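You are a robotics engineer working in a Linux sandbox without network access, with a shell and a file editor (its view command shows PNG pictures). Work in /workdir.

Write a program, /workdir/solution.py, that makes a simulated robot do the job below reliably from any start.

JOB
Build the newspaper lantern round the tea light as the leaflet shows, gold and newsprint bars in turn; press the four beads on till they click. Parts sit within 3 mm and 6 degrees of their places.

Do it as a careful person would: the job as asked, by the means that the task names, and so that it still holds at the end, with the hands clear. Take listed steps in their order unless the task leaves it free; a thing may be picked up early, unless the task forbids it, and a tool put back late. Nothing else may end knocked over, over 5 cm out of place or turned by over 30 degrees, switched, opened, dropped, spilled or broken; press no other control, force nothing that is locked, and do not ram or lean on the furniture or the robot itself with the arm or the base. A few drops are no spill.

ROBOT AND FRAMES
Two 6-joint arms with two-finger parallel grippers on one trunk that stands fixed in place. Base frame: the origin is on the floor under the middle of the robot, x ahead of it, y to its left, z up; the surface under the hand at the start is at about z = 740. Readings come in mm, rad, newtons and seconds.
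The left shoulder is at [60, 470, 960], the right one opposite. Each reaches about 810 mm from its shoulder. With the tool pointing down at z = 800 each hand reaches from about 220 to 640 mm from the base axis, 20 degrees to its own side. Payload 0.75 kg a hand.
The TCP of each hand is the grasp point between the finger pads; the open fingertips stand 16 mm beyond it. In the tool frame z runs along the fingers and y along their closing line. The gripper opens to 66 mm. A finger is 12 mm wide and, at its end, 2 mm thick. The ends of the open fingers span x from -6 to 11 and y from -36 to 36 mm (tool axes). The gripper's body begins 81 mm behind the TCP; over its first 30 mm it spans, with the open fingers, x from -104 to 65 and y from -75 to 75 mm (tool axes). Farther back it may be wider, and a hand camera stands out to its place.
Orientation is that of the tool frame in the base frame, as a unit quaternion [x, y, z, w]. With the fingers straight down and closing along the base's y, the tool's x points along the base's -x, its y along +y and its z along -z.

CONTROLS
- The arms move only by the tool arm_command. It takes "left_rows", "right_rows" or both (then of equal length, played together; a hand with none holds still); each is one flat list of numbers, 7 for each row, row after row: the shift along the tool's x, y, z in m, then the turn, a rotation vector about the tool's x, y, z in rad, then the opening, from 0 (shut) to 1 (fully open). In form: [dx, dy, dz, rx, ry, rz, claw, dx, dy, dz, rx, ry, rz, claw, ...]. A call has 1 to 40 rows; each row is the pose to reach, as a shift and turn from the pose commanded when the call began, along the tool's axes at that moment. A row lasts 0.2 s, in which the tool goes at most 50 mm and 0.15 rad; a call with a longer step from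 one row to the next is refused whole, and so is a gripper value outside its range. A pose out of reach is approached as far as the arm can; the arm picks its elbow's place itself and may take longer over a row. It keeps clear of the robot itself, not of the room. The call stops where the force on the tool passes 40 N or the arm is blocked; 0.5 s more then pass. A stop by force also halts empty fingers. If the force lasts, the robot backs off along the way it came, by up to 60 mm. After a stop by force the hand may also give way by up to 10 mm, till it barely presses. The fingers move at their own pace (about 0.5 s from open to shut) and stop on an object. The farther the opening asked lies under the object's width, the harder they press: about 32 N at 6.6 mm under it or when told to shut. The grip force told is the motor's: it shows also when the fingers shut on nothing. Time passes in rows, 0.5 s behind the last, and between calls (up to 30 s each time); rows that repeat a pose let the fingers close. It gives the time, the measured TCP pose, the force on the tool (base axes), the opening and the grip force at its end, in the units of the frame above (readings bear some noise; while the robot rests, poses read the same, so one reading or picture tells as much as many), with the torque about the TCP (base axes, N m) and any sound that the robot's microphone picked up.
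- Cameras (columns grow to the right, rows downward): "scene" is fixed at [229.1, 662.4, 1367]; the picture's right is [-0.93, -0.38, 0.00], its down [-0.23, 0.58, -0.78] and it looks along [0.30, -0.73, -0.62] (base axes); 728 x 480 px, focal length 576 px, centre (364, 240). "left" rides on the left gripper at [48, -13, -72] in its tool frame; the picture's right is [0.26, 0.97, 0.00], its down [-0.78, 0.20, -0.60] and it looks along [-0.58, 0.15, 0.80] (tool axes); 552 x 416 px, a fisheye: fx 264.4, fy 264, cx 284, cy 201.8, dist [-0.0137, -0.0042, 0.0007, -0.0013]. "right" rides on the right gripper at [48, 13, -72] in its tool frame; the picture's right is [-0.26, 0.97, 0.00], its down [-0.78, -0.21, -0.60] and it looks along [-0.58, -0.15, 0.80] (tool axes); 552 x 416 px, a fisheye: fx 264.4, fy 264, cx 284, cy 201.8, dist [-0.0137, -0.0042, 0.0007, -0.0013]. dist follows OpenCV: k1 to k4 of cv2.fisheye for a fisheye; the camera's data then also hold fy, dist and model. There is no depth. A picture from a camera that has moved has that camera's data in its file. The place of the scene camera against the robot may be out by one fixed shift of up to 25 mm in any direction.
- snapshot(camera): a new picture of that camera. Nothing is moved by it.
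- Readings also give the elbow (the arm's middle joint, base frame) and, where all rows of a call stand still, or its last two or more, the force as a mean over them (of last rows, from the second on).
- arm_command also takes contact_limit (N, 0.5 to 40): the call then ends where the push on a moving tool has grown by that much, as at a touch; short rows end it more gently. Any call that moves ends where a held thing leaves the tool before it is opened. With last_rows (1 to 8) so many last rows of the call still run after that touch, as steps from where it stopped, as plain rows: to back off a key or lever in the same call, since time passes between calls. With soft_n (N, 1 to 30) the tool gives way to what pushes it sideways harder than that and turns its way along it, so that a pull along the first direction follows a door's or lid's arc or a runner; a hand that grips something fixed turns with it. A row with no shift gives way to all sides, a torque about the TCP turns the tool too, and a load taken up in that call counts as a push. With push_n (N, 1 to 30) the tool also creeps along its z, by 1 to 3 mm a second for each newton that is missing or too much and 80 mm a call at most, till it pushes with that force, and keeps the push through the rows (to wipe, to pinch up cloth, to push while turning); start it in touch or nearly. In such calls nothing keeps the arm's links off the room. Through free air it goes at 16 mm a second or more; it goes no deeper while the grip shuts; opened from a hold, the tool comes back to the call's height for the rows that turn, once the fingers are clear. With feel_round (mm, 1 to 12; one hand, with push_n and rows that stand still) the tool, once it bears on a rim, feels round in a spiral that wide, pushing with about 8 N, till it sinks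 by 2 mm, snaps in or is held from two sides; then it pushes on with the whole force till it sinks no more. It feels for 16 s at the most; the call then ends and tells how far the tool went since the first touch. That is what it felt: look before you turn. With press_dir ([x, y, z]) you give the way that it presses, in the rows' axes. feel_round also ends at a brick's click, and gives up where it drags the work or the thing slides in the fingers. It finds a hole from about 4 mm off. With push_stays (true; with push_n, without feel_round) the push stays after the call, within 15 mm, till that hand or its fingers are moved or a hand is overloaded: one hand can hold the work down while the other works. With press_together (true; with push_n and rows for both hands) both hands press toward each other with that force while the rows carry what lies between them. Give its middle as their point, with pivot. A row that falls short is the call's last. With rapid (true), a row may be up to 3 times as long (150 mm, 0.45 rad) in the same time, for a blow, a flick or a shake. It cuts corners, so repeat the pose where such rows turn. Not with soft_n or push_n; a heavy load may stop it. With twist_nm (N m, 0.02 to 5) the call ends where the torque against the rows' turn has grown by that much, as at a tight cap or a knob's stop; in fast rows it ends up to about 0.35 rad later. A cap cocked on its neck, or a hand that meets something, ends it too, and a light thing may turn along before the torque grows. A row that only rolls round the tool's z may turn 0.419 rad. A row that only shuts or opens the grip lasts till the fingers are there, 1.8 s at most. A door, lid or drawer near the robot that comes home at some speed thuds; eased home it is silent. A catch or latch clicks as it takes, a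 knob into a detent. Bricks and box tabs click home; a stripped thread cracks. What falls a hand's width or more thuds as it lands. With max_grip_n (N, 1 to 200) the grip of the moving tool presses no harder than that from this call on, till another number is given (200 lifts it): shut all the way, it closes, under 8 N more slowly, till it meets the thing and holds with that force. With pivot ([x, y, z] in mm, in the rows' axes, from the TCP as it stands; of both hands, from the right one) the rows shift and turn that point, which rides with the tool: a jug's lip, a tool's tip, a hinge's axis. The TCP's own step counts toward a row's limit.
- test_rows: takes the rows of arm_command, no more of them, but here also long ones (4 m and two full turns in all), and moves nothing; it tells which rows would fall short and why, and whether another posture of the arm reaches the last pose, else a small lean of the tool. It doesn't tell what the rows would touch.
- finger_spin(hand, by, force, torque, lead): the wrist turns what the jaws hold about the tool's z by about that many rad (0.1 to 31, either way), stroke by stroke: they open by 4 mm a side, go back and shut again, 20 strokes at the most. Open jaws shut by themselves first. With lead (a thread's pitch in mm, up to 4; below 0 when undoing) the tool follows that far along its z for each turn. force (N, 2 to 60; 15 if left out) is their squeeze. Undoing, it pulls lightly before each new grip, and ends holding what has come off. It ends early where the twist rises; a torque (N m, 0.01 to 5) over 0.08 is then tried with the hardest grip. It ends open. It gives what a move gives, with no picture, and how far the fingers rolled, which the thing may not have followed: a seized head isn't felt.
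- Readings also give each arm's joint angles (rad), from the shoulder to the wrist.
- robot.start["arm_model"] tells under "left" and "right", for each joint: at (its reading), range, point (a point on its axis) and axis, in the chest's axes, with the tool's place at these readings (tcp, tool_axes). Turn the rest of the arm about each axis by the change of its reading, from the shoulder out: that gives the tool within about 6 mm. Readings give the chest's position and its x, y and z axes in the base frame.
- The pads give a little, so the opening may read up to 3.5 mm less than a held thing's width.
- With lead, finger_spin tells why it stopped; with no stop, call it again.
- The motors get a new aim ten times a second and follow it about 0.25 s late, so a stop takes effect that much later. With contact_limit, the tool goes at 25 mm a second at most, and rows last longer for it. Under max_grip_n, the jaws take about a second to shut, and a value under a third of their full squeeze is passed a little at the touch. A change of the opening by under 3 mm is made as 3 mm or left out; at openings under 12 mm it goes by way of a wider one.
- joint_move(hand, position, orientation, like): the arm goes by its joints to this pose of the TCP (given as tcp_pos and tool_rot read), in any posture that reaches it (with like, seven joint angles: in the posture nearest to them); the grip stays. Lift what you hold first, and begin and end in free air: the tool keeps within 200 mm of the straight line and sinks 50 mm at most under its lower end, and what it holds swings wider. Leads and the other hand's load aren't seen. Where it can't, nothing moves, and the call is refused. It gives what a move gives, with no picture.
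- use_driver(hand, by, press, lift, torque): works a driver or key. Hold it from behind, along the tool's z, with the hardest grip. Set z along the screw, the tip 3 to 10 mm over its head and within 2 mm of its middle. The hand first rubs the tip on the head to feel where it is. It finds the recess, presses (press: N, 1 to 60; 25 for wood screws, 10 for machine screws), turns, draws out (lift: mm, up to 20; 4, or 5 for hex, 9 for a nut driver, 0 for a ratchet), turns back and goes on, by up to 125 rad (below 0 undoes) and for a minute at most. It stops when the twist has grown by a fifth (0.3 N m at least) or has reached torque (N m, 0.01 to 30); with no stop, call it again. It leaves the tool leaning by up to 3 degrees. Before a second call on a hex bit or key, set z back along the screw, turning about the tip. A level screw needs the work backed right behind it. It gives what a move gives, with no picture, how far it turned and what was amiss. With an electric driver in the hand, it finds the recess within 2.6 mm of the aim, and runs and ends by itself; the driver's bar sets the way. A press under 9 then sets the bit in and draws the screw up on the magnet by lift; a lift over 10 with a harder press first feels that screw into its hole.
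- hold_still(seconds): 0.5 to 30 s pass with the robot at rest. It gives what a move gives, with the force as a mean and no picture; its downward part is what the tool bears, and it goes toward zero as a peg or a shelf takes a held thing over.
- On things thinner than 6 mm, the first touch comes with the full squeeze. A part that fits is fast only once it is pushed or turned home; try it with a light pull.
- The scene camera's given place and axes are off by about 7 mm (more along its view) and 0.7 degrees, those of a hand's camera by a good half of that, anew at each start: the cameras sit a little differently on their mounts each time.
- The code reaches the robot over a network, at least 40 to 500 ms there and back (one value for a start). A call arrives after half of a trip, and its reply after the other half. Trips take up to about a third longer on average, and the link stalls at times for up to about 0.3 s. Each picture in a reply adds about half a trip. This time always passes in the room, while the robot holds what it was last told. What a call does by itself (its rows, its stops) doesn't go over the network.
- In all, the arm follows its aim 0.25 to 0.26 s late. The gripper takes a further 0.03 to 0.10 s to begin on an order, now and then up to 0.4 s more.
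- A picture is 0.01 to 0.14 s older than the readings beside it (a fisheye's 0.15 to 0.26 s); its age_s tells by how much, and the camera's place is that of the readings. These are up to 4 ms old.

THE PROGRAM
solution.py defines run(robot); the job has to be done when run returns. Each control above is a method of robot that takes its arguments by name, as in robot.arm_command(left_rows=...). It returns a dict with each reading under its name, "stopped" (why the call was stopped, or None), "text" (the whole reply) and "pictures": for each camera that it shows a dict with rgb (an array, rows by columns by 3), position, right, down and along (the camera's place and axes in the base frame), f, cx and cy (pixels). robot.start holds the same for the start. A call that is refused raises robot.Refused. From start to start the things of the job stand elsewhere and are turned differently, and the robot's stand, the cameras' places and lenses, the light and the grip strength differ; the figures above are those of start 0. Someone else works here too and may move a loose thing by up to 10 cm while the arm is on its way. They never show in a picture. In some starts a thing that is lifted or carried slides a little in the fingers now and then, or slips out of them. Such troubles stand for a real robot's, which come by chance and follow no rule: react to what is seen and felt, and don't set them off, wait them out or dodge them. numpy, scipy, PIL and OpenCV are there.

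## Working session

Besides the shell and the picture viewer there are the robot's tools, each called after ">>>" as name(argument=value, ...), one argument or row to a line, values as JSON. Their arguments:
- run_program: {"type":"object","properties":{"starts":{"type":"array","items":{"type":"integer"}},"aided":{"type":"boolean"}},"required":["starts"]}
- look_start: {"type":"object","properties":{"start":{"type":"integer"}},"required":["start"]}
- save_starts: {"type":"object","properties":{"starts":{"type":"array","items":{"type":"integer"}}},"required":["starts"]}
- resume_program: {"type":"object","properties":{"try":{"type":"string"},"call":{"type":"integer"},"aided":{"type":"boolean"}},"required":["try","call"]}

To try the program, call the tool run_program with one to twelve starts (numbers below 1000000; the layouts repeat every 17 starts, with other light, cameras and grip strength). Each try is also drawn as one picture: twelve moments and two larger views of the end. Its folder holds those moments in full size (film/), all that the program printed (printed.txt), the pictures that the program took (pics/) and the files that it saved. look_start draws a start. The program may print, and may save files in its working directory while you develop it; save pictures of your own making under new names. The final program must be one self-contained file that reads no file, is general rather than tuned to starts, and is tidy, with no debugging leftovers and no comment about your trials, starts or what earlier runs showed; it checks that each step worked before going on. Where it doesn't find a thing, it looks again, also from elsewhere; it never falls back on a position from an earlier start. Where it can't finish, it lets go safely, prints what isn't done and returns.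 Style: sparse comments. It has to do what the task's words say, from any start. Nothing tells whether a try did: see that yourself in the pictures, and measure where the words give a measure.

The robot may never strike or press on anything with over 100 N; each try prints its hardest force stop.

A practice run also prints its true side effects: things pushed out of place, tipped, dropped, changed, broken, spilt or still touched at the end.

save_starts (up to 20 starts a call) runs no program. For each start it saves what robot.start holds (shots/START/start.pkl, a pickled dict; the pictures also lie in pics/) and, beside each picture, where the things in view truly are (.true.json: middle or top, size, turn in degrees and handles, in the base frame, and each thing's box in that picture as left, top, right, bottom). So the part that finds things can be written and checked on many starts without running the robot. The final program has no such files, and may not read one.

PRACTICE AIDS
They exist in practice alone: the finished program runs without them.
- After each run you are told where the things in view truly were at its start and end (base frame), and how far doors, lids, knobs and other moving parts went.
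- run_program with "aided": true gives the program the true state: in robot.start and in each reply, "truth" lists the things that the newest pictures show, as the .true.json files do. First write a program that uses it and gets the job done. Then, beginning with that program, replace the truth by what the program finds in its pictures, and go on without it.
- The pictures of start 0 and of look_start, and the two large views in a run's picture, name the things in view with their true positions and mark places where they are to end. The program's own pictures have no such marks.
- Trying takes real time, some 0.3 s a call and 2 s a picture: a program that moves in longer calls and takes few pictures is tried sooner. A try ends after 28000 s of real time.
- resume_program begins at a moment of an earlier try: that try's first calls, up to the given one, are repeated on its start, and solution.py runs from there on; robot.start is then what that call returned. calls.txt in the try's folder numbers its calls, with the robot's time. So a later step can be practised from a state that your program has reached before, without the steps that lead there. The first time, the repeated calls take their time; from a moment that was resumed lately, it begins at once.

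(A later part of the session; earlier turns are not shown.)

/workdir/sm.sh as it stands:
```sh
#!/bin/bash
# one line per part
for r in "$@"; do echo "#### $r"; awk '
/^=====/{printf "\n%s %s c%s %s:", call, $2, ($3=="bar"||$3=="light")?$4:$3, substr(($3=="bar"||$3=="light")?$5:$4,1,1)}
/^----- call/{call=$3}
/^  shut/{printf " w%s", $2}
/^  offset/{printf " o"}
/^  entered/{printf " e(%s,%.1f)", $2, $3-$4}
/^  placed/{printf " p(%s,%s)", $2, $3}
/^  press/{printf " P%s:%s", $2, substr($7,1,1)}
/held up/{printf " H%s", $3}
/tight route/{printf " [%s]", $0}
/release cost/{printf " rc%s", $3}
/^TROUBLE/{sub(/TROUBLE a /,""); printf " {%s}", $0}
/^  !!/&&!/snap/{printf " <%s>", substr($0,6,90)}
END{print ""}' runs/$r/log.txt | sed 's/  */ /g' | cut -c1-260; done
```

```bash
cd /workdir && ./sm.sh 034_start76 034_start72 034_start73 | cut -c1-200
```

```text
#### 034_start76

24 tea c0.6 r: w35.7 rc0.4 o e(0.26,-4.5) p(0.52,-0.67)
50 gold c0.7 l: w4.9 rc0.4 o e(0.82,-9.0) p(1.07,-1.41)
77 gold c1.8 r: w4.9 rc1.0 o e(0.43,-10.7) p(1.41,0.08)
102 newsprint c0.3 r: w4.9 rc0.2 o e(1.55,-8.3) p(1.27,1.85)
125 newsprint c0.6 l: w4.9 rc0.4 o e(0.3,-9.3) p(0.88,0.68)
153 gold c0.4 l: w4.9 rc0.3 o e(1.19,-9.8) p(1.11,1.57)
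178 gold c2.0 r: w4.9 rc1.0 o e(0.91,-10.9) p(1.19,1.38)
203 newsprint c0.4 r: w4.9 rc0.0 o e(0.51,-8.8) p(0.26,1.21)
233 newsprint c8.1 r: w17.9 rcinf {newsprint bar was set down}
256 newsprint c0.4 l: w4.6 rc0.0 o e(1.02,-9.3) p(1.13,1.24)
281 crown c2.2 l: w3.0 rc0.5 o e(0.56,-9.7) p(1.24,0.39)
309 bead c0.4 r: w16.7 rc0.0 o e(0.37,-5.8) p(0.4,3.0) P0:T
358 bead c0.7 r: w16.0 rc0.2 o e(0.64,-4.9) p(0.25,2.98) P0:T
412 bead c0.7 r: w16.0 rc1.0 o e(1.19,-1.5) e(0.66,-4.8) p(0.25,2.68) P0:T
471 bead c20.3 r: H2.19 w17.5 rcinf {bead was set down}
498 bead c19.7 r: w16.7 rcinf {bead was set down}
522 bead c1.7 r: w16.3 rc0.3 o e(2.87,0.8) e(0.69,-5.4) p(0.41,2.82) P0:T
#### 034_start72

24 tea c1.6 r: w35.6 rc0.6 o e(0.7,-4.0) p(0.64,1.97)
47 gold c1.7 l: w4.8 rc1.1 o e(1.68,-9.4) p(0.66,-0.61)
75 gold c10.1 r: w16.5 rcinf {gold bar was set down}
94 gold c6.7 r: w11.5 rc1.8 {gold bar was set down}
111 gold c6.8 r: w11.5 rc1.8 {gold bar was set down}
128 gold c6.8 r: w4.2 rc1.8 o e(2.8,10.8) e(2.73,11.2) e(2.15,11.3) o {gold bar is not as it should be in the fingers} rcinf {gold bar was set down}
183 gold c6.8 r: w12.3 {gold bar was not caught}
202 gold c6.7 r: w4.2 rc2.3 o o e(2.07,-8.8) p(0.61,-0.42)
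229 newsprint c2.5 l: w4.8 rc1.1 o e(0.51,-10.4) p(0.75,0.46)
257 newsprint c4.9 r: w4.8 rc1.0 o e(1.53,-11.2) p(0.89,2.19)
281 gold c1.0 r: w4.8 rc0.4 o e(1.24,-9.4) p(1.59,-0.36)
305 gold c4.9 r: w4.5 rc2.2 o H2.68 o e(3.29,0.4) e(2.26,-10.4) p(0.84,0.53)
342 newsprint c0.9 r: w4.8 rc0.1 o e(1.33,-11.8) p(0.5,1.37)
370 newsprint c2.7 l: w4.8 rc0.4 o e(0.65,-9.7) p(0.38,1.33)
398 crown c3.7 l: w3.1 rc1.3 o e(1.15,-10.4) p(0.91,1.14)
422 bead c0.6 r: w16.5 rc0.4 o e(0.81,-6.0) p(0.76,2.79) P0:T
480 bead c1.2 r: w16.5 rc1.5 o e(0.44,-5.5) p(0.21,3.27) P0:T
537 bead c1.6 l: w16.0 rc2.2 {bead was set down}
571 bead c1.5 l: w16.5 rc0.3 o e(0.6,-6.0) p(0.46,2.57) P0:T
618 bead c1.9 r: w16.2 rc1.3 o e(2.55,1.6) e(1.57,-3.3) p(0.24,2.73) P0:T
#### 034_start73

 bead c5.6 r: w16.8 {bead was set down}
53 tea c0.2 r: w36.0 rc0.7 o o e(0.89,-4.0) p(0.77,-0.07)
84 gold c0.1 r: w4.9 rc0.0 [ tight route [16.77 -4.59]] o e(1.19,-9.0) p(1.18,0.23)
109 gold c1.3 r: w4.9 rc1.0 o e(1.31,-11.5) p(1.02,0.09)
134 newsprint c0.1 r: w4.9 rc0.0 o e(1.19,-2.5) p(0.88,0.73)
160 newsprint c2.2 l: w4.9 rc1.3 o e(0.93,-9.5) p(1.04,0.7)
195 gold c0.7 r: w4.9 rc0.4 o e(0.75,-8.6) p(0.92,1.21)
227 gold c1.8 l: w4.9 rc1.1 o e(0.51,-9.8) p(0.8,0.63)
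251 newsprint c0.4 r: H2.1 w4.9 rc0.2 o o o e(1.71,2.0) e(3.24,-11.4) e(1.15,-12.6) p(1.25,1.51)
298 newsprint c1.9 l: w4.9 rc0.5 o e(0.45,-11.6) p(0.82,0.95)
324 crown c3.7 l: w3.4 rc0.0 o e(1.46,-9.8) p(1.12,1.03)
352 bead c0.4 r: w15.8 rc0.4 o e(1.89,0.4) e(1.53,-5.4) p(0.6,2.52) P0:T
410 bead c0.5 r: w16.5 rc0.1 o e(0.5,-5.3) p(0.4,2.82) P0:T
470 bead c0.6 l: w16.7 rc0.4 o e(0.38,-4.4) p(0.13,2.51) P0:T
528 bead c1.0 r: w16.3 rc0.3 o e(0.45,-3.3) p(0.38,2.56) P0:T
```

```bash
cd /workdir && ls && wc -l src/*.py
```

```text
__pycache__
aided.py
an1.py
an2.py
an3.py
an4.py
an5.py
an6.py
beads.pkl
build.py
d1.txt
d2.txt
dev.py
dry.py
e1.py
e2.py
e3.py
e4.py
e5.py
e6.py
ed.py
err.pkl
final.py
kin.py
lg.sh
lib.py
mkbeads.py
mont.py
old
pics
runs
shots
show.py
sm.sh
solution.py
src
st.py
start0
sv.py
t1.py
t10.py
t11.py
t12.py
t13.py
t14.py
t15.py
t16.py
t17.py
t18.py
t19.py
t2.py
t20.py
t21.py
t22.py
t23.py
t24.py
t25.py
t26.py
t27.py
t28.py
t29.py
t3.py
t30.pkl
t30.py
t31.py
t32.pkl
t32.py
t33.py
t34.py
t35.pkl
t35.py
t36.py
t37.py
t38.py
t39.py
t4.py
t40.py
t41.py
t42.py
t43.py
t44.py
t45.py
t46.py
t47.py
t48.py
t49.py
t5.py
t50.py
t51.py
t52.py
t53.py
t54.py
t55.py
t56.py
t6.py
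t7.py
t8.py
t9.py
tm.py
tm2.py
v
vw.py
x_b2.py
x_back.py
x_bars.py
x_beads.py
x_creep.py
x_full.py
x_noise.py
x_part.py
xp.py
   106 src/a_base.py
   144 src/b_solids.py
    37 src/c_models.py
   170 src/d_view.py
   255 src/e_arm.py
    98 src/f_room.py
   122 src/g_kinds.py
   209 src/h_see.py
   223 src/i_cell.py
   120 src/j_find.py
   508 src/k_job.py
  1992 total
```

```bash
cd /workdir && cat src/k_job.py
```

```text
# ---------------------------------------------------------------- the job

def slot(x, y, z, yaw=0.0):
    return pose(rz(yaw), (x, y, z))


def layer(index):
    z = FOOT_TOP + BAR_HEIGHT * (index + 0.5)
    return [slot(0, s, z) if index % 2 else slot(s, 0, z, np.pi / 2) for s in (SPAN, -SPAN)]


STEPS = ([(LIGHT, [slot(0, 0, FOOT_TOP)])] + [(BARS[i % 2], layer(i)) for i in range(4)]
         + [(CROWN, [slot(0, 0, 78)]), (BEAD, [slot(x, y, 89) for x, y in POSTS])])
LIFTS = (0, 15, 42)
DROP = {kind: 3.5 if kind is BEAD else 0.5 for kind in KINDS}  # how far above its seat a part is let go
PRESSES = ((0, 14), (12, 14), (0, 18), (7, 16))  # opening and force, tried in turn
LEANS = np.array([ry(a) @ rx(b) @ DOWN for a in np.arange(-1, 1.05, 0.1) for b in np.arange(-0.9, 0.95, 0.1)])


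def offset(part, seat):
    """How far the part's points are from a seat, sideways and upward, at the most."""
    points = part.kind.bulk[:, :3]
    moves = carry(part.place, points) - np.array([carry(seat @ turn, points) for turn in part.kind.turns])
    moves = moves[np.argmin(np.abs(moves).sum((1, 2)))]
    if not part.kind.period:
        moves[:, :2] = moves[:, :2].mean(0)
    return np.linalg.norm(moves[:, :2], axis=1).max(), moves[:, 2].max()


def steep(tools):
    """No cost for tool poses that are steep enough for work over the foot, and an infinite one for the others."""
    return np.where((tools[..., 2, 2] < -0.53) & (np.abs(tools[..., 2, 1]) < 0.48), 0, np.inf)


def under_tips(turn, opening):
    """Where in the tool frame the centre of a bead is when the fingertips bear on it from above."""
    if opening:
        return TIP + np.sqrt(BEAD_RADIUS ** 2 - opening ** 2 / 4) * UP
    return TIP - BEAD_RADIUS * turn[2] - (0, np.clip(12 * turn[2, 1], -1.2, 1.2), 0)


def lays(part):
    """Poses in which a held part can be let go on the board, each with a cost."""
    for lean in LEANS:
        place = pose(lean @ part.grasp[:3, :3])
        tilt = min(tilt_of(place), np.pi - tilt_of(place)) if part.kind.period else tilt_of(place)
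        if part.kind is BEAD:
            # Let go half tipped, it would roll away.
            cost, height = 8 * (0.5 < tilt < 1.25) + 10 * lean[2, 1] ** 2, min(6.5 + 4 * tilt, 8.7)
        else:
            cost, height = 20 * abs(place[2, 0]) * (part.kind in BARS), -np.min(moved(place, part.kind.bulk) @ [0, 0, 1, -1])
        for drop in (0, 2, 4, 6):
            yield 6 * tilt + cost + 0.3 * drop, shift(z=height + drop) @ place


def patience(part):
    """The cost up to which a direct way is better than setting the part down for a new grip."""
    return 7 + 6 * part.handled


class Builder(Finder):
    def release_terms(self, part, seat):
        hold = part.kind.hold
        return (hold.widths[1], hold.loose), self.bulk(part), np.linspace(DROP[part.kind] + 1.3, max(POST_TOP + 10 - seat[2, 3], 20), 4)

    def roomiest(self, hand, bead, bulk):
        """The grip on a bead that leaves the most room, never mind its hole, sought ever closer round the best ones."""
        low, high = np.array([(-np.pi, -0.6, -1.2, -3.2, -0.7, 1.5), (np.pi, 0.6, 1.2, 3.2, 0.7, 3)])
        random = np.random.default_rng(bead.misses)
        values = random.uniform(low, high, (2500, 6))
        for spread in (0.1, 0.07, 0.05, 0.03, 0.015, 0):
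            turns = Rotation.from_euler('ZXY', values[:, :3]).as_matrix() @ DOWN
            tools = np.array([pose(turn, bead.place[:3, 3] + turn @ (off - TIP)) for turn, off in zip(turns, values[:, 3:])])
            fees = 3.5 + 3 * tilt_of(bead.place) + 0.25 * np.abs(values[:, 3]) - 0.5 * values[:, 5] + values[:, 1] ** 2
            cost = fees + strain(hand.gauge.joints(tools))
            best = np.argsort(cost)[:400]
            gap = np.min([self.gap(hand, raised(tools[best], rise), ANYHOW.wide, bulk) for rise in LIFTS], 0)
            best = best[np.argsort(cost[best] + 5 * np.maximum(1 - gap / 6, 0) ** 2)[:15]]
            values = np.clip(values[best] + spread * np.minimum(high - low, 3) * random.normal(size=(16, 15, 6)), low, high)
            values = values.reshape(-1, 6)
        cost, at = self.cheapest(hand, tools[best], fees[best], (ANYHOW.wide,), bulk, LIFTS)
        return cost, hand, ANYHOW, inv(bead.place) @ tools[best][at]

    def easiest(self, part, bulk):
        """The easiest way to take a part up, never mind what for: cost, hand, hold, grip."""
        ways = []
        for hand, hold in product(self.hands, part.kind.holds):
            grips = part.kind.turns[:, None] @ hold.grips
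            cost, at = self.cheapest(hand, part.place @ grips, hold.fees, (hold.wide,), bulk, LIFTS)
            ways.append((cost, hand, hold, grips[at]))
        if part.kind is BEAD and min(map(first, ways)) > 2.5 + 3 * tilt_of(part.place):
            ways += [self.roomiest(hand, part, bulk) for hand in self.hands]
        return min(ways, key=first)

    def plans(self, part, seats, bulk):
        """For each seat the best way to take a part, for it or just to set it down anew: cost, hand, hold, grip."""
        kind, hold, plans = part.kind, part.kind.hold, [(np.inf,)] * len(seats)
        grips = kind.turns[:, None] @ hold.grips
        for hand in self.hands:
            take = hold.fees + self.rate(hand, part.place @ grips, (hold.wide,), bulk, LIFTS)
            for k, seat in enumerate(seats):
                tools = (self.foot @ seat @ kind.turns)[:, None] @ hold.grips
                cost, (_, best) = self.cheapest(hand, tools, take.min(0) + steep(tools), *self.release_terms(part, seat))
                plans[k] = min(plans[k], (cost, hand, hold, grips[np.argmin(take[:, best]), best]), key=first)
        if max(map(first, plans)) > patience(part):
            cost, *way = self.easiest(part, bulk)
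            plans = [min(plan, (cost + patience(part), *way), key=first) for plan in plans]
        return plans

    def outlook(self, part, spots, seat):
        """Roughly what it will cost to bring a part from each of the spots to a seat."""
        kind, hold, costs = part.kind, part.kind.hold, []
        for hand in self.hands:
            tools = (self.foot @ seat @ kind.turns)[:, None] @ hold.grips
            give = (steep(tools) + self.rate(hand, tools, *self.release_terms(part, seat))).min(0)
            give = hold.fees + np.minimum(give, 10)
            takes = steep(spots[0] @ kind.turns[:, None] @ hold.grips).min(0)
            for k in np.argsort(give + takes)[:14 if kind is BEAD else 6]:
                tools = spots[:, None] @ kind.turns @ hold.grips[k]
                costs.append(give[k] + (steep(tools) + strain(hand.gauge.joints(tools))).min(1))
        return np.minimum(np.min(costs, 0), 30)

    def confirm(self, part, hand):
        """Looks whether a loose part still lies where it did, refines its pose, and tells how sure that is; 1 is sure."""
        kind, view, turn = part.kind, self.look(hand), part.place[:3, :3]
        spread = (5, 5, 0.8) if kind is BEAD else (3, 3, 0.2, 0.003, 0.003, 0.1 if kind.period else 0.003)
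        fit = self.fit(part, [view], spread, (12, 5, 4), pose(turn.T))
        if fit.cover > 0.55 and fit.count > 8:
            part.place = fit.place
            return 1
        if kind is BEAD:
            return fit.cover
        score, place = lay(kind, [view], spot_of(part.place), (roll_of(part.place),))
        log('  confirm', round(score, 2), twist(place))
        if score > kind.clear:
            part.place = place if kind.period else pose(turn, place[:3, 3])
        return score / kind.clear

    def pick(self, part, cost, hand, hold, grip):
        log('=====', part.kind.name, round(cost, 1), hand.name, 9 if hold is ANYHOW else part.kind.holds.index(hold), twist(part.place), twist(grip @ shift(*TIP) @ pose(DOWN)))
        kind, hover = part.kind, raised(part.place @ grip, LIFTS[-1])
        roomy = min(self.gap(hand, hover[None], width, self.bulk())[0] for width in (GAPE, 44)) > 12
        self.travel(hand, hover, GAPE if roomy else hold.wide)
        if self.confirm(part, hand) < 1 and not part.steady:
            self.lose(part, 'is not where it was')
        part.steady = False
        if roomy:
            hand.grip(hold.wide)
        for _ in range(4):
            rise = hand.settle(part.place @ grip, TIP, (1.5, 0.9, 1.3), 3)
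            self.check(hand)
            if kind is not BEAD and rise < 3.5:
                part.place = shift(z=rise) @ part.place
            sure = self.confirm(part, hand)
            miss = twist(shift(*-TIP) @ inv(hand.tool) @ part.place @ grip @ shift(*TIP))
            x, _, depth = TIP - carry(inv(hand.tool), part.place[:3, 3])
            within = np.abs(miss[:3]).max() < 4.5 and (kind is not BEAD or (abs(x) < 4.5 and depth > 0.4))
            if rise > 5 or (within and np.all(np.abs(miss[:3]) < (2.5, 1.6, 2.2))):
                break
        log('  there', x, depth, sure)
        if not within or (sure < 0.2 and rise):
            part.misses += 1
            self.lose(part, 'could not be reached')
        # A bead that is only just between the fingertips would shoot away from a firm grip.
        force = 7 if hold is ANYHOW else 200
        hand.grip(0, force)
        if hand.stopped:
            hand.grip(0, force)
        log('  shut', hand.width, miss * [1, 1, 1, 57, 57, 57])
        if not hold.widths[0] < hand.width < hold.widths[1] + (hold is BY_RODS) * 6:
            part.misses += 1
            hand.grip(max(hold.wide, hand.width + 8))
            self.lose(part, 'was not caught')
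        grasp = shift(*TIP) @ untwist(miss * [1, 0, 1, 0, 1, 0]) @ shift(*-TIP) @ inv(grip)
        if kind in BARS and hand.width < BY_RODS.widths[1]:
            # The pads have turned it flat against them.
            grasp[:3, :3] = swing(grasp[:3, 1], [0, np.sign(grasp[1, 1]), 0]) @ grasp[:3, :3]
        hand.take(part, hold, grasp)
        hand.line(raised(shift(z=5) @ hand.tool, LIFTS[-1] - 5), 15)
        self.check(hand)
        self.draw_back()

    def choose(self, kind, free):
        """A part for one of the free seats, such that the other parts suit the seats still to come, and its plan."""
        seats = free + [seat for other, later in STEPS for seat in later if other is kind and seat[2, 3] > free[0][2, 3]]
        loose = [part for part in self.parts if part.kind is kind and part.seat is None]
        for squeeze in (0, 1.5, 3) if loose else ():
            plans = [self.plans(part, seats, self.bulk() - (0, 0, 0, squeeze)) for part in loose]
            costs = np.array([[min(plan[0], 100) + 2 * part.misses for plan in row] for part, row in zip(loose, plans)])
            pairs = zip(*linear_sum_assignment(np.where(np.arange(len(seats)) < len(free), costs - 200, 0.9 * costs)))
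            cost, i, j = min((costs[i, j], i, j) for i, j in pairs if j < len(free))
            if cost < 100:
                loose[i].goal = seats[j]
                return loose[i], plans[i][j]
        if loose:
            self.lose(loose[0], 'is out of reach')
        raise Trouble(f'no {kind.name} is to be seen')

    def fetch(self, kind, free):
        """Takes up a part for one of the free seats and tells with which hand."""
        part, plan = self.choose(kind, free)
        while awkward(part) and not part.studied:
            self.study(part)
            part, plan = self.choose(kind, free)
        self.pick(part, *plan)
        return part.hand

    def clear_the_back(self):
        """Brings forward a part that the lantern would later keep the hands from."""
        for part in self.parts:
            x, y = part.place[:2, 3]
            if x > 0 and beyond_foot(x, y) < 100 and not part.handled and part.misses < 4 and part.kind is not LIGHT:
                index = max(k for k, (kind, _) in enumerate(STEPS) if kind is part.kind)
                built = [moved(seat, kind.bulk) for kind, seats in STEPS[:index + 1] for seat in seats]
                plan = self.easiest(part, self.bulk() - (0, 0, 0, 1))
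                if self.easiest(part, np.vstack([self.bulk()] + built))[0] > plan[0] + 1.5:
                    if not part.studied:
                        self.study(part)
                        return self.clear_the_back()
                    part.goal = min(STEPS[index][1], key=lambda seat: -y * seat[1, 3])
                    self.pick(part, *plan)
                    self.set_down(part.hand)

    def inspect(self, hand):
        """Shows a held bead to the cameras till they have found its hole."""
        bead, watcher, centre = hand.load, self.other(hand), np.array([-105, 0, 130.0])
        turns = np.array([rz(a) @ ry(b) @ DOWN for a in np.arange(24) * TAU / 24 for b in np.arange(-1.5, 1.6, 0.25)])
        fit = self.fit(bead, [self.look(hand)], (2, 0.5, 2), (8,), inv(bead.grasp))
        bead.place, signs = fit.place, 0.6 * fit.hole_signs(hand.tool[:3, :3])
        tools = np.array([pose(turn, centre - turn @ bead.grasp[:3, 3]) for turn in turns])
        expected, between_pads = -bead.grasp[:3, 2], np.abs(NORMALS[:, 1]) < 0.7
        for way in sorted((ry(a)[:, 2] for a in (0, -0.8, -1.65, 0.9)), key=lambda way: -way @ expected):
            if np.max(signs * between_pads) < 0.16:
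                fees = 12 * (1 - turns @ way @ unit((-0.3, watcher.side, 0.1)))
                self.travel(hand, tools[self.cheapest(hand, tools, fees, (hand.width,), self.bulk(), (0,), 40)[1]])
                facing = sphere(300) @ hand.tool[:3, :3] @ way
                self.vantage([watcher], centre[None], sphere(300)[facing > 0.7], (140, 170, 200), 8 * (1 - facing[facing > 0.7]))
                signs += self.fit(bead, [self.look(watcher)], (4, 4, 4), (14,)).hole_signs(hand.tool[:3, :3])
        hole = hole_from(signs * between_pads)
        log('  hole in tool', hole, 'expected', expected)
        # A hole that shows nowhere is under a pad.
        bead.grasp[:3, :3] = swing(-UP, (0, 1, 0) if hole is None else hole)

    def set_down(self, hand):
        """Lays the held part on a free spot of the board, as nearly upright as the arm can."""
        part, bulk = hand.load, self.bulk()
        kind, loose = part.kind, part.hold.loose
        fees, places = (np.array(a) for a in zip(*lays(part)))
        gap = ground_gap(shift(y=170) @ places @ inv(part.grasp), loose, np.inf)
        fees = fees + np.where(gap > 1, 3 * np.maximum(1 - gap / 6, 0) ** 2, np.inf)
        best = np.argsort(fees)[:5]
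        spots = np.array([slot(x, y, 0, a) for x in range(-120, 81, 25) for y in range(-225, 226, 25)
                          for a in np.arange(12) * TAU / 12
                          if beyond_foot(x, y) > 25 and beyond_board(x, y) < (-55 if kind is BEAD else 0)])
        room = load_gap(spots @ places[best[0]], kind.bulk, bulk)
        spots, room = spots[room > 6], room[room > 6]
        tipped = kind is BEAD and tilt_of(places[best[0]]) > 0.7
        rest = places[best[0]] if tipped else pose(rz(yaw_of(places[best[0]])), kind.under * UP)
        extra = (6 * np.maximum(1 - room / 40, 0) ** 2 + self.outlook(part, spots @ rest, part.goal)
                 + np.linalg.norm((spots - part.place)[:, :2, 3], axis=1) / 300)
        tools = spots[:, None] @ places[best] @ inv(part.grasp)
        cost, at = self.cheapest(hand, tools, extra[:, None] + fees[best], (hand.width, loose), bulk, LIFTS)
        log('  set down', round(cost, 1), twist(tools[at] @ part.grasp))
        if cost == np.inf:
            raise Trouble(f'there is no room to set a {kind.name} down')
        self.travel(hand, shift(z=35) @ tools[at])
        self.look(hand)
        hand.settle(tools[at], part.grasp[:3, 3], (4, 4, 2), 2)
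        self.check(hand)
        part.handled += 1
        hand.let_go()
        self.release(hand, max(loose, hand.width + 7), 45)
        self.lose(part, 'was set down')

    def release(self, hand, opening, rise):
        hand.grip(opening)
        hand.line(raised(hand.tool, rise), 12)
        self.check(hand)

    def measure(self, hand):
        """Finds the foot and the held part in new pictures of both hands."""
        part, views = hand.load, [self.look(h) for h in self.hands]
        others = self.bodies() + [(BOARD, pose())]
        foot = Fit([(view, FOOT, view.blockers + others) for view in views], self.foot,
                   (0.6, 0.6, 0.2, 0.001, 0.001, 0.008), (4, 4), prior=pose())
        if foot.cover < 0.25 and sum(len(edges.points) for edges in foot.edges) > 40:
            raise Trouble('the foot does not stand between its pegs')
        self.foot = foot.place
        fits, near, far = [], (14, 7, 4, 4), (35, 20, 10, 4, 4)
        for reaches, rise in ((near, 0), (near, 6), (near, -6), (far, 0)):
            fits.append(self.fit(part, views, (3, 0.8, 3, 0.03, 0.12, 0.025), reaches, inv(part.grasp) @ shift(*TIP), rise))
            if fits[-1].cover > 0.75:
                break
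        fit = max(fits, key=lambda fit: fit.cover * fit.count)
        if fit.cover < 0.45:
            part.misses += 1
            raise Trouble(f'a {part.kind.name} is not as it should be in the fingers')
        part.place = fit.place
        log('  foot', twist(self.foot) * [1, 1, 1, 57, 57, 57], 'part', twist(part.place) * [1, 1, 1, 57, 57, 57])

    def watch(self, hand, tools):
        """Brings the other hand to watch the held part at the first of these tool poses, from a new side each time."""
        part, watcher = hand.load, self.other(hand)
        points = carry(tools[0] @ part.grasp, part.kind.bulk[::3, :3])
        sight = unit(carry(tools[0], hand.mount[:3, 3]) - points.mean(0))
        # Outlines show best against the board.
        behind = points[:, None] - AROUND * points[:, None, 2:] / AROUND[:, 2:]
        fees = 3 * (AROUND @ sight) ** 2 + 4 * np.mean(beyond_board(*behind.T[:2]) > -10, 1) * (part.kind is not BEAD)
        fees += sum(2 * np.maximum(AROUND @ side, 0) ** 8 for side in part.sides)
        self.vantage([watcher], points, AROUND, (170, 200, 240), fees, [hand.gauge.exact_joints(tool) for tool in tools])
        part.sides.append(unit(carry(watcher.tool, watcher.mount[:3, 3]) - points.mean(0)))

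    def thread(self, hand, seat):
        """Brings the held part over its seat and lowers it until the posts, or the ring, have taken it."""
        part, kind = hand.load, hand.load.kind
        touch, above = (z + kind.under - seat[2, 3] for z in (kind.mouth, POST_TOP + 14))
        # A bead that misses its post turns in the fingers, so it gets one short try.
        tries, hover, depth, near = (1, 3, 5.5, 0.6) if kind is BEAD else (3, 4, 10, 1.2 if kind is LIGHT else 0.8)

        def goal(rise):
            return shift(z=rise) @ self.foot @ seat @ inv(part.grasp)

        self.travel(hand, goal(above))
        for _ in range(tries):
            self.watch(hand, [goal(rise) for rise in (touch, 0, above + 15)])
            if part.place[2, 3] > seat[2, 3] + touch + 25:
                hand.line(goal(touch + 14), 12)
                self.check(hand)
            self.measure(hand)
            for _ in range(3):
                hand.settle(goal(touch + hover), part.grasp[:3, 3], (near, near, 1.5), 3, 16)
                self.check(hand)
                aimed = goal(0)  # DEV
                self.measure(hand)
                log('  offset', offset(part, self.foot @ seat), 'moved', (goal(0) - aimed)[:3, 3])
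                if offset(part, self.foot @ seat)[0] < 2.2:
                    break
            start, end = goal(touch + hover), goal(max(touch - depth, -1))
            hand.follow(hand.run_up(start, 16) + hand.straight(start, end, 2.5))
            self.check(hand)
            for stirs in range(3):
                self.measure(hand)
                aside, up = offset(part, self.foot @ seat)
                log('  entered', aside, up, touch)
                if aside < 3 and up < touch - min(2.5, touch / 3):
                    return up
                if aside > 4 or stirs == 2:
                    break
                # It has stuck on the tip of a post.
                hand.stir(part.grasp[:3, 3], (self.foot @ seat - part.place)[:2, 3])
                self.check(hand)
            hand.line(shift(z=depth + 7) @ hand.tool, 5)
            self.check(hand)
        part.misses += 1
        raise Trouble(f'a {kind.name} does not go into its place')

    def put(self, hand, seat, up):
        """Lowers a part that is so far up its posts and lets it go."""
        part = hand.load
        if up > DROP[part.kind] + 2.5:
            hand.line(shift(z=DROP[part.kind] - up) @ hand.tool, 6)
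            self.check(hand)
        hand.leave_in(seat)
        self.release(hand, part.kind.hold.loose, POST_TOP + 14 + part.kind.under - seat[2, 3])

    def secure(self, part):
        """Looks whether a part that was let go sits in its seat, and pushes it home if need be."""
        hand, seat, kind = part.giver, self.foot @ part.seat, part.kind
        level = min(seat @ kind.turns, key=lambda place: np.abs(place - part.place)[:3, :3].sum())
        rises = np.arange(0, np.clip((part.place - seat)[2, 3] + 2, 1, POST_TOP + 5 - seat[2, 3]), 7)
        for closer in (False, True):
            views, fits = list(self.close_views(seat)) if closer else [self.look(h) for h in self.hands], []
            for rise in rises:
                part.place = shift(z=rise) @ level
                fits.append(self.fit(part, views, (1.5, 1.5, 4, 0.03, 0.06, 0.03), (10, 4, 4)))
            fit = max(fits, key=lambda fit: fit.cover * fit.count)
            if fit.cover > 0.4 and fit.count > (8 if kind is BEAD else 20):
                break
        if fit.cover > 0.25:
            part.place = fit.place
        aside, up = offset(part, seat)
        log('  placed', aside, up)
        if fit.cover <= 0.25 or aside > 4.5:
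            self.lose(part, 'did not stay in its place')
        if up > (4 if kind.period else 6.5):
            tool = part.place @ inv(part.grasp)
            self.travel(hand, shift(z=POST_TOP + 25 - seat[2, 3]) @ tool, kind.hold.loose)
            hand.settle(tool, TIP, (1.5, 1.2, 2), 2)
            self.check(hand)
            hand.grip(0)
            hand.take(part, part.hold, part.grasp)
            if kind is not BEAD:
                self.put(hand, part.seat, up)
        else:
            if kind is BEAD and not part.clicked:
                self.press(part, *PRESSES[part.presses % len(PRESSES)])
            part.done = part.clicked or kind is not BEAD
        if not part.done:
            raise Trouble(f'a {kind.name} is not home')

    def press(self, bead, opening, force):
        """Presses a bead home with the fingertips, shut or nearly so and set along the way that the arm yields."""
        centre, leans, plans = carry(self.foot @ bead.seat, 1.7 * UP), np.arange(-0.6, 0.61, 0.05), []
        for hand in self.hands:
            x, y, _ = centre - carry(inv(hand.gauge.site), (60, hand.side * 470, 0))
            turns = [rz(np.arctan2(y, x) + a) @ rx(lean) @ DOWN for a in (-np.pi / 2, np.pi / 2) for lean in leans]
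            tools = np.array([pose(turn, centre) @ shift(*-under_tips(turn, opening)) for turn in turns])
            cost, at = self.cheapest(hand, tools, 6 * np.tile(leans, 2) ** 2, (12,), self.bulk(bead), (-3, 15))
            plans.append((cost, hand, tools[at]))
        _, hand, tool = min(plans, key=first)
        point, bead.presses = carry(inv(tool), centre), bead.presses + 1
        self.travel(hand, raised(tool, 25))
        self.look(hand)
        hand.opening, hand.clicked = opening, False
        hand.line(raised(tool, 13), 8)
        for _ in range(3):
            hand.settle(raised(tool, 4.5), point, (1, 0.5, 1.3), 5)
            self.check(hand)
            fit = self.fit(bead, [self.look(hand)], (1, 1, 1), (6,))
            miss = np.clip((carry(inv(hand.tool), fit.place[:3, 3]) - point)[1], -3, 3)
            log('  centred', miss, carry(inv(hand.tool), fit.place[:3, 3]) - point, carry(inv(hand.tool), centre) - point)
            if fit.cover < 0.55 or abs(miss) < 0.7:
                break
            tool = tool @ shift(y=(carry(inv(tool), fit.place[:3, 3]) - point)[1])
        hand.line(tool, 1.5)
        # Each joint is led by just what a straight push asks of it, so that the tips don't roll the bead.
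        start, per_newton = hand.aim, -hand.slopes(point)[2] / 1000 / STIFFNESS
        hand.send([start + share * force * per_newton for share in (0.2, 0.4, 0.6, 0.8, 1, 1, 1, 0.5, 0)])
        log('  press', opening, force, hand.name, 'lean', tool[2, 1], hand.clicked, carry(hand.tool, point) - centre)
        bead.clicked, hand.opening = hand.clicked, opening and BEAD.hold.loose
        hand.line(raised(tool, 25), 12)
        self.check(hand)

    def advance(self, kind, seats):
        """Does the next thing toward having parts of a kind in all these seats."""
        hand = next((hand for hand in self.hands if hand.load), None)
        seated = [part for part in self.parts if part.seat is not None and not part.hand]
        free = [seat for seat in seats if not any(part.seat is seat for part in seated)]
        waiting = [part for part in seated if not part.done and (part.presses < 3 or not free)]
        if waiting and not hand:
            return self.secure(min(waiting, key=lambda part: part.presses))
        hand = hand or self.fetch(kind, free)
        part, part.seat = hand.load, None
        if part.kind is not kind:
            return self.set_down(hand)
        if kind is BEAD:
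            self.inspect(hand)
        tools = self.foot @ np.array(free)[:, None] @ kind.turns @ inv(part.grasp)
        fees = steep(tools) + [[seat is not part.goal] for seat in free]
        cost, (k, turn) = self.cheapest(hand, tools, fees, *self.release_terms(part, free[0]))
        log('  release cost', round(cost, 1), free[k] is part.goal)
        ill_held = part.hold is ANYHOW or hand.width > kind.hold.widths[1] or part.misses > 1 + 2 * part.handled
        if ill_held or cost > (2 + 0.7 * part.handled if kind is BEAD else patience(part) + 3):
            return self.set_down(hand)
        part.goal, hand.clicked = free[k], False
        self.put(hand, part.goal, self.thread(hand, part.goal @ kind.turns[turn]))

    def draw_back(self):
        """Lifts the hands, and what they hold, clear of the work."""
        for hand in self.hands:
            lowest = hand.load.bulk[:, 2].min() if hand.load else carry(hand.tool, TIP)[2]
            rise = (POST_TOP + 15 if beyond_foot(*hand.tool[:2, 3]) < 10 else 35) - lowest
            if rise > 8:
                hand.line(shift(z=rise + 5) @ hand.tool, 10)
                self.check(hand)

    def done(self, seat):
        return any(part.seat is seat and part.done for part in self.parts)

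    def build(self):
        for kind, seats in STEPS:
            troubles = []
            while not all(self.done(seat) for seat in seats):
                try:
                    self.draw_back()
                    wanting = not any(part.kind is kind and not part.done for part in self.parts)
                    if self.lost and (self.stale or wanting) and len(self.free_hands()) == 2:
                        self.survey()
                    if kind is LIGHT and len(self.free_hands()) == 2:
                        self.clear_the_back()
                    self.advance(kind, seats)
                except Trouble as trouble:
                    log('TROUBLE', trouble)
                    troubles.append(trouble)
                    if len(troubles) > 10 + 4 * len(seats):
                        raise

    def leave(self):
        """Sets down what is still held and takes the hands away."""
        steps = [self.draw_back] + [partial(self.set_down, hand) for hand in self.hands if hand.load]
        for step in steps + [partial(self.park, hand) for hand in self.hands]:
            with suppress(Trouble, self.robot.Refused):
                step()


def run(robot):
    builder = Builder(robot)
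    try:
        for hand in builder.hands:
            builder.calibrate(hand)
            builder.locate(hand)
        builder.build()
    except (Trouble, robot.Refused) as trouble:
        missing = [kind.name for kind, seats in STEPS for seat in seats if not builder.done(seat)]
        print(f'Stopped because {trouble}. Not in place: {", ".join(missing)}.')
    builder.leave()
```

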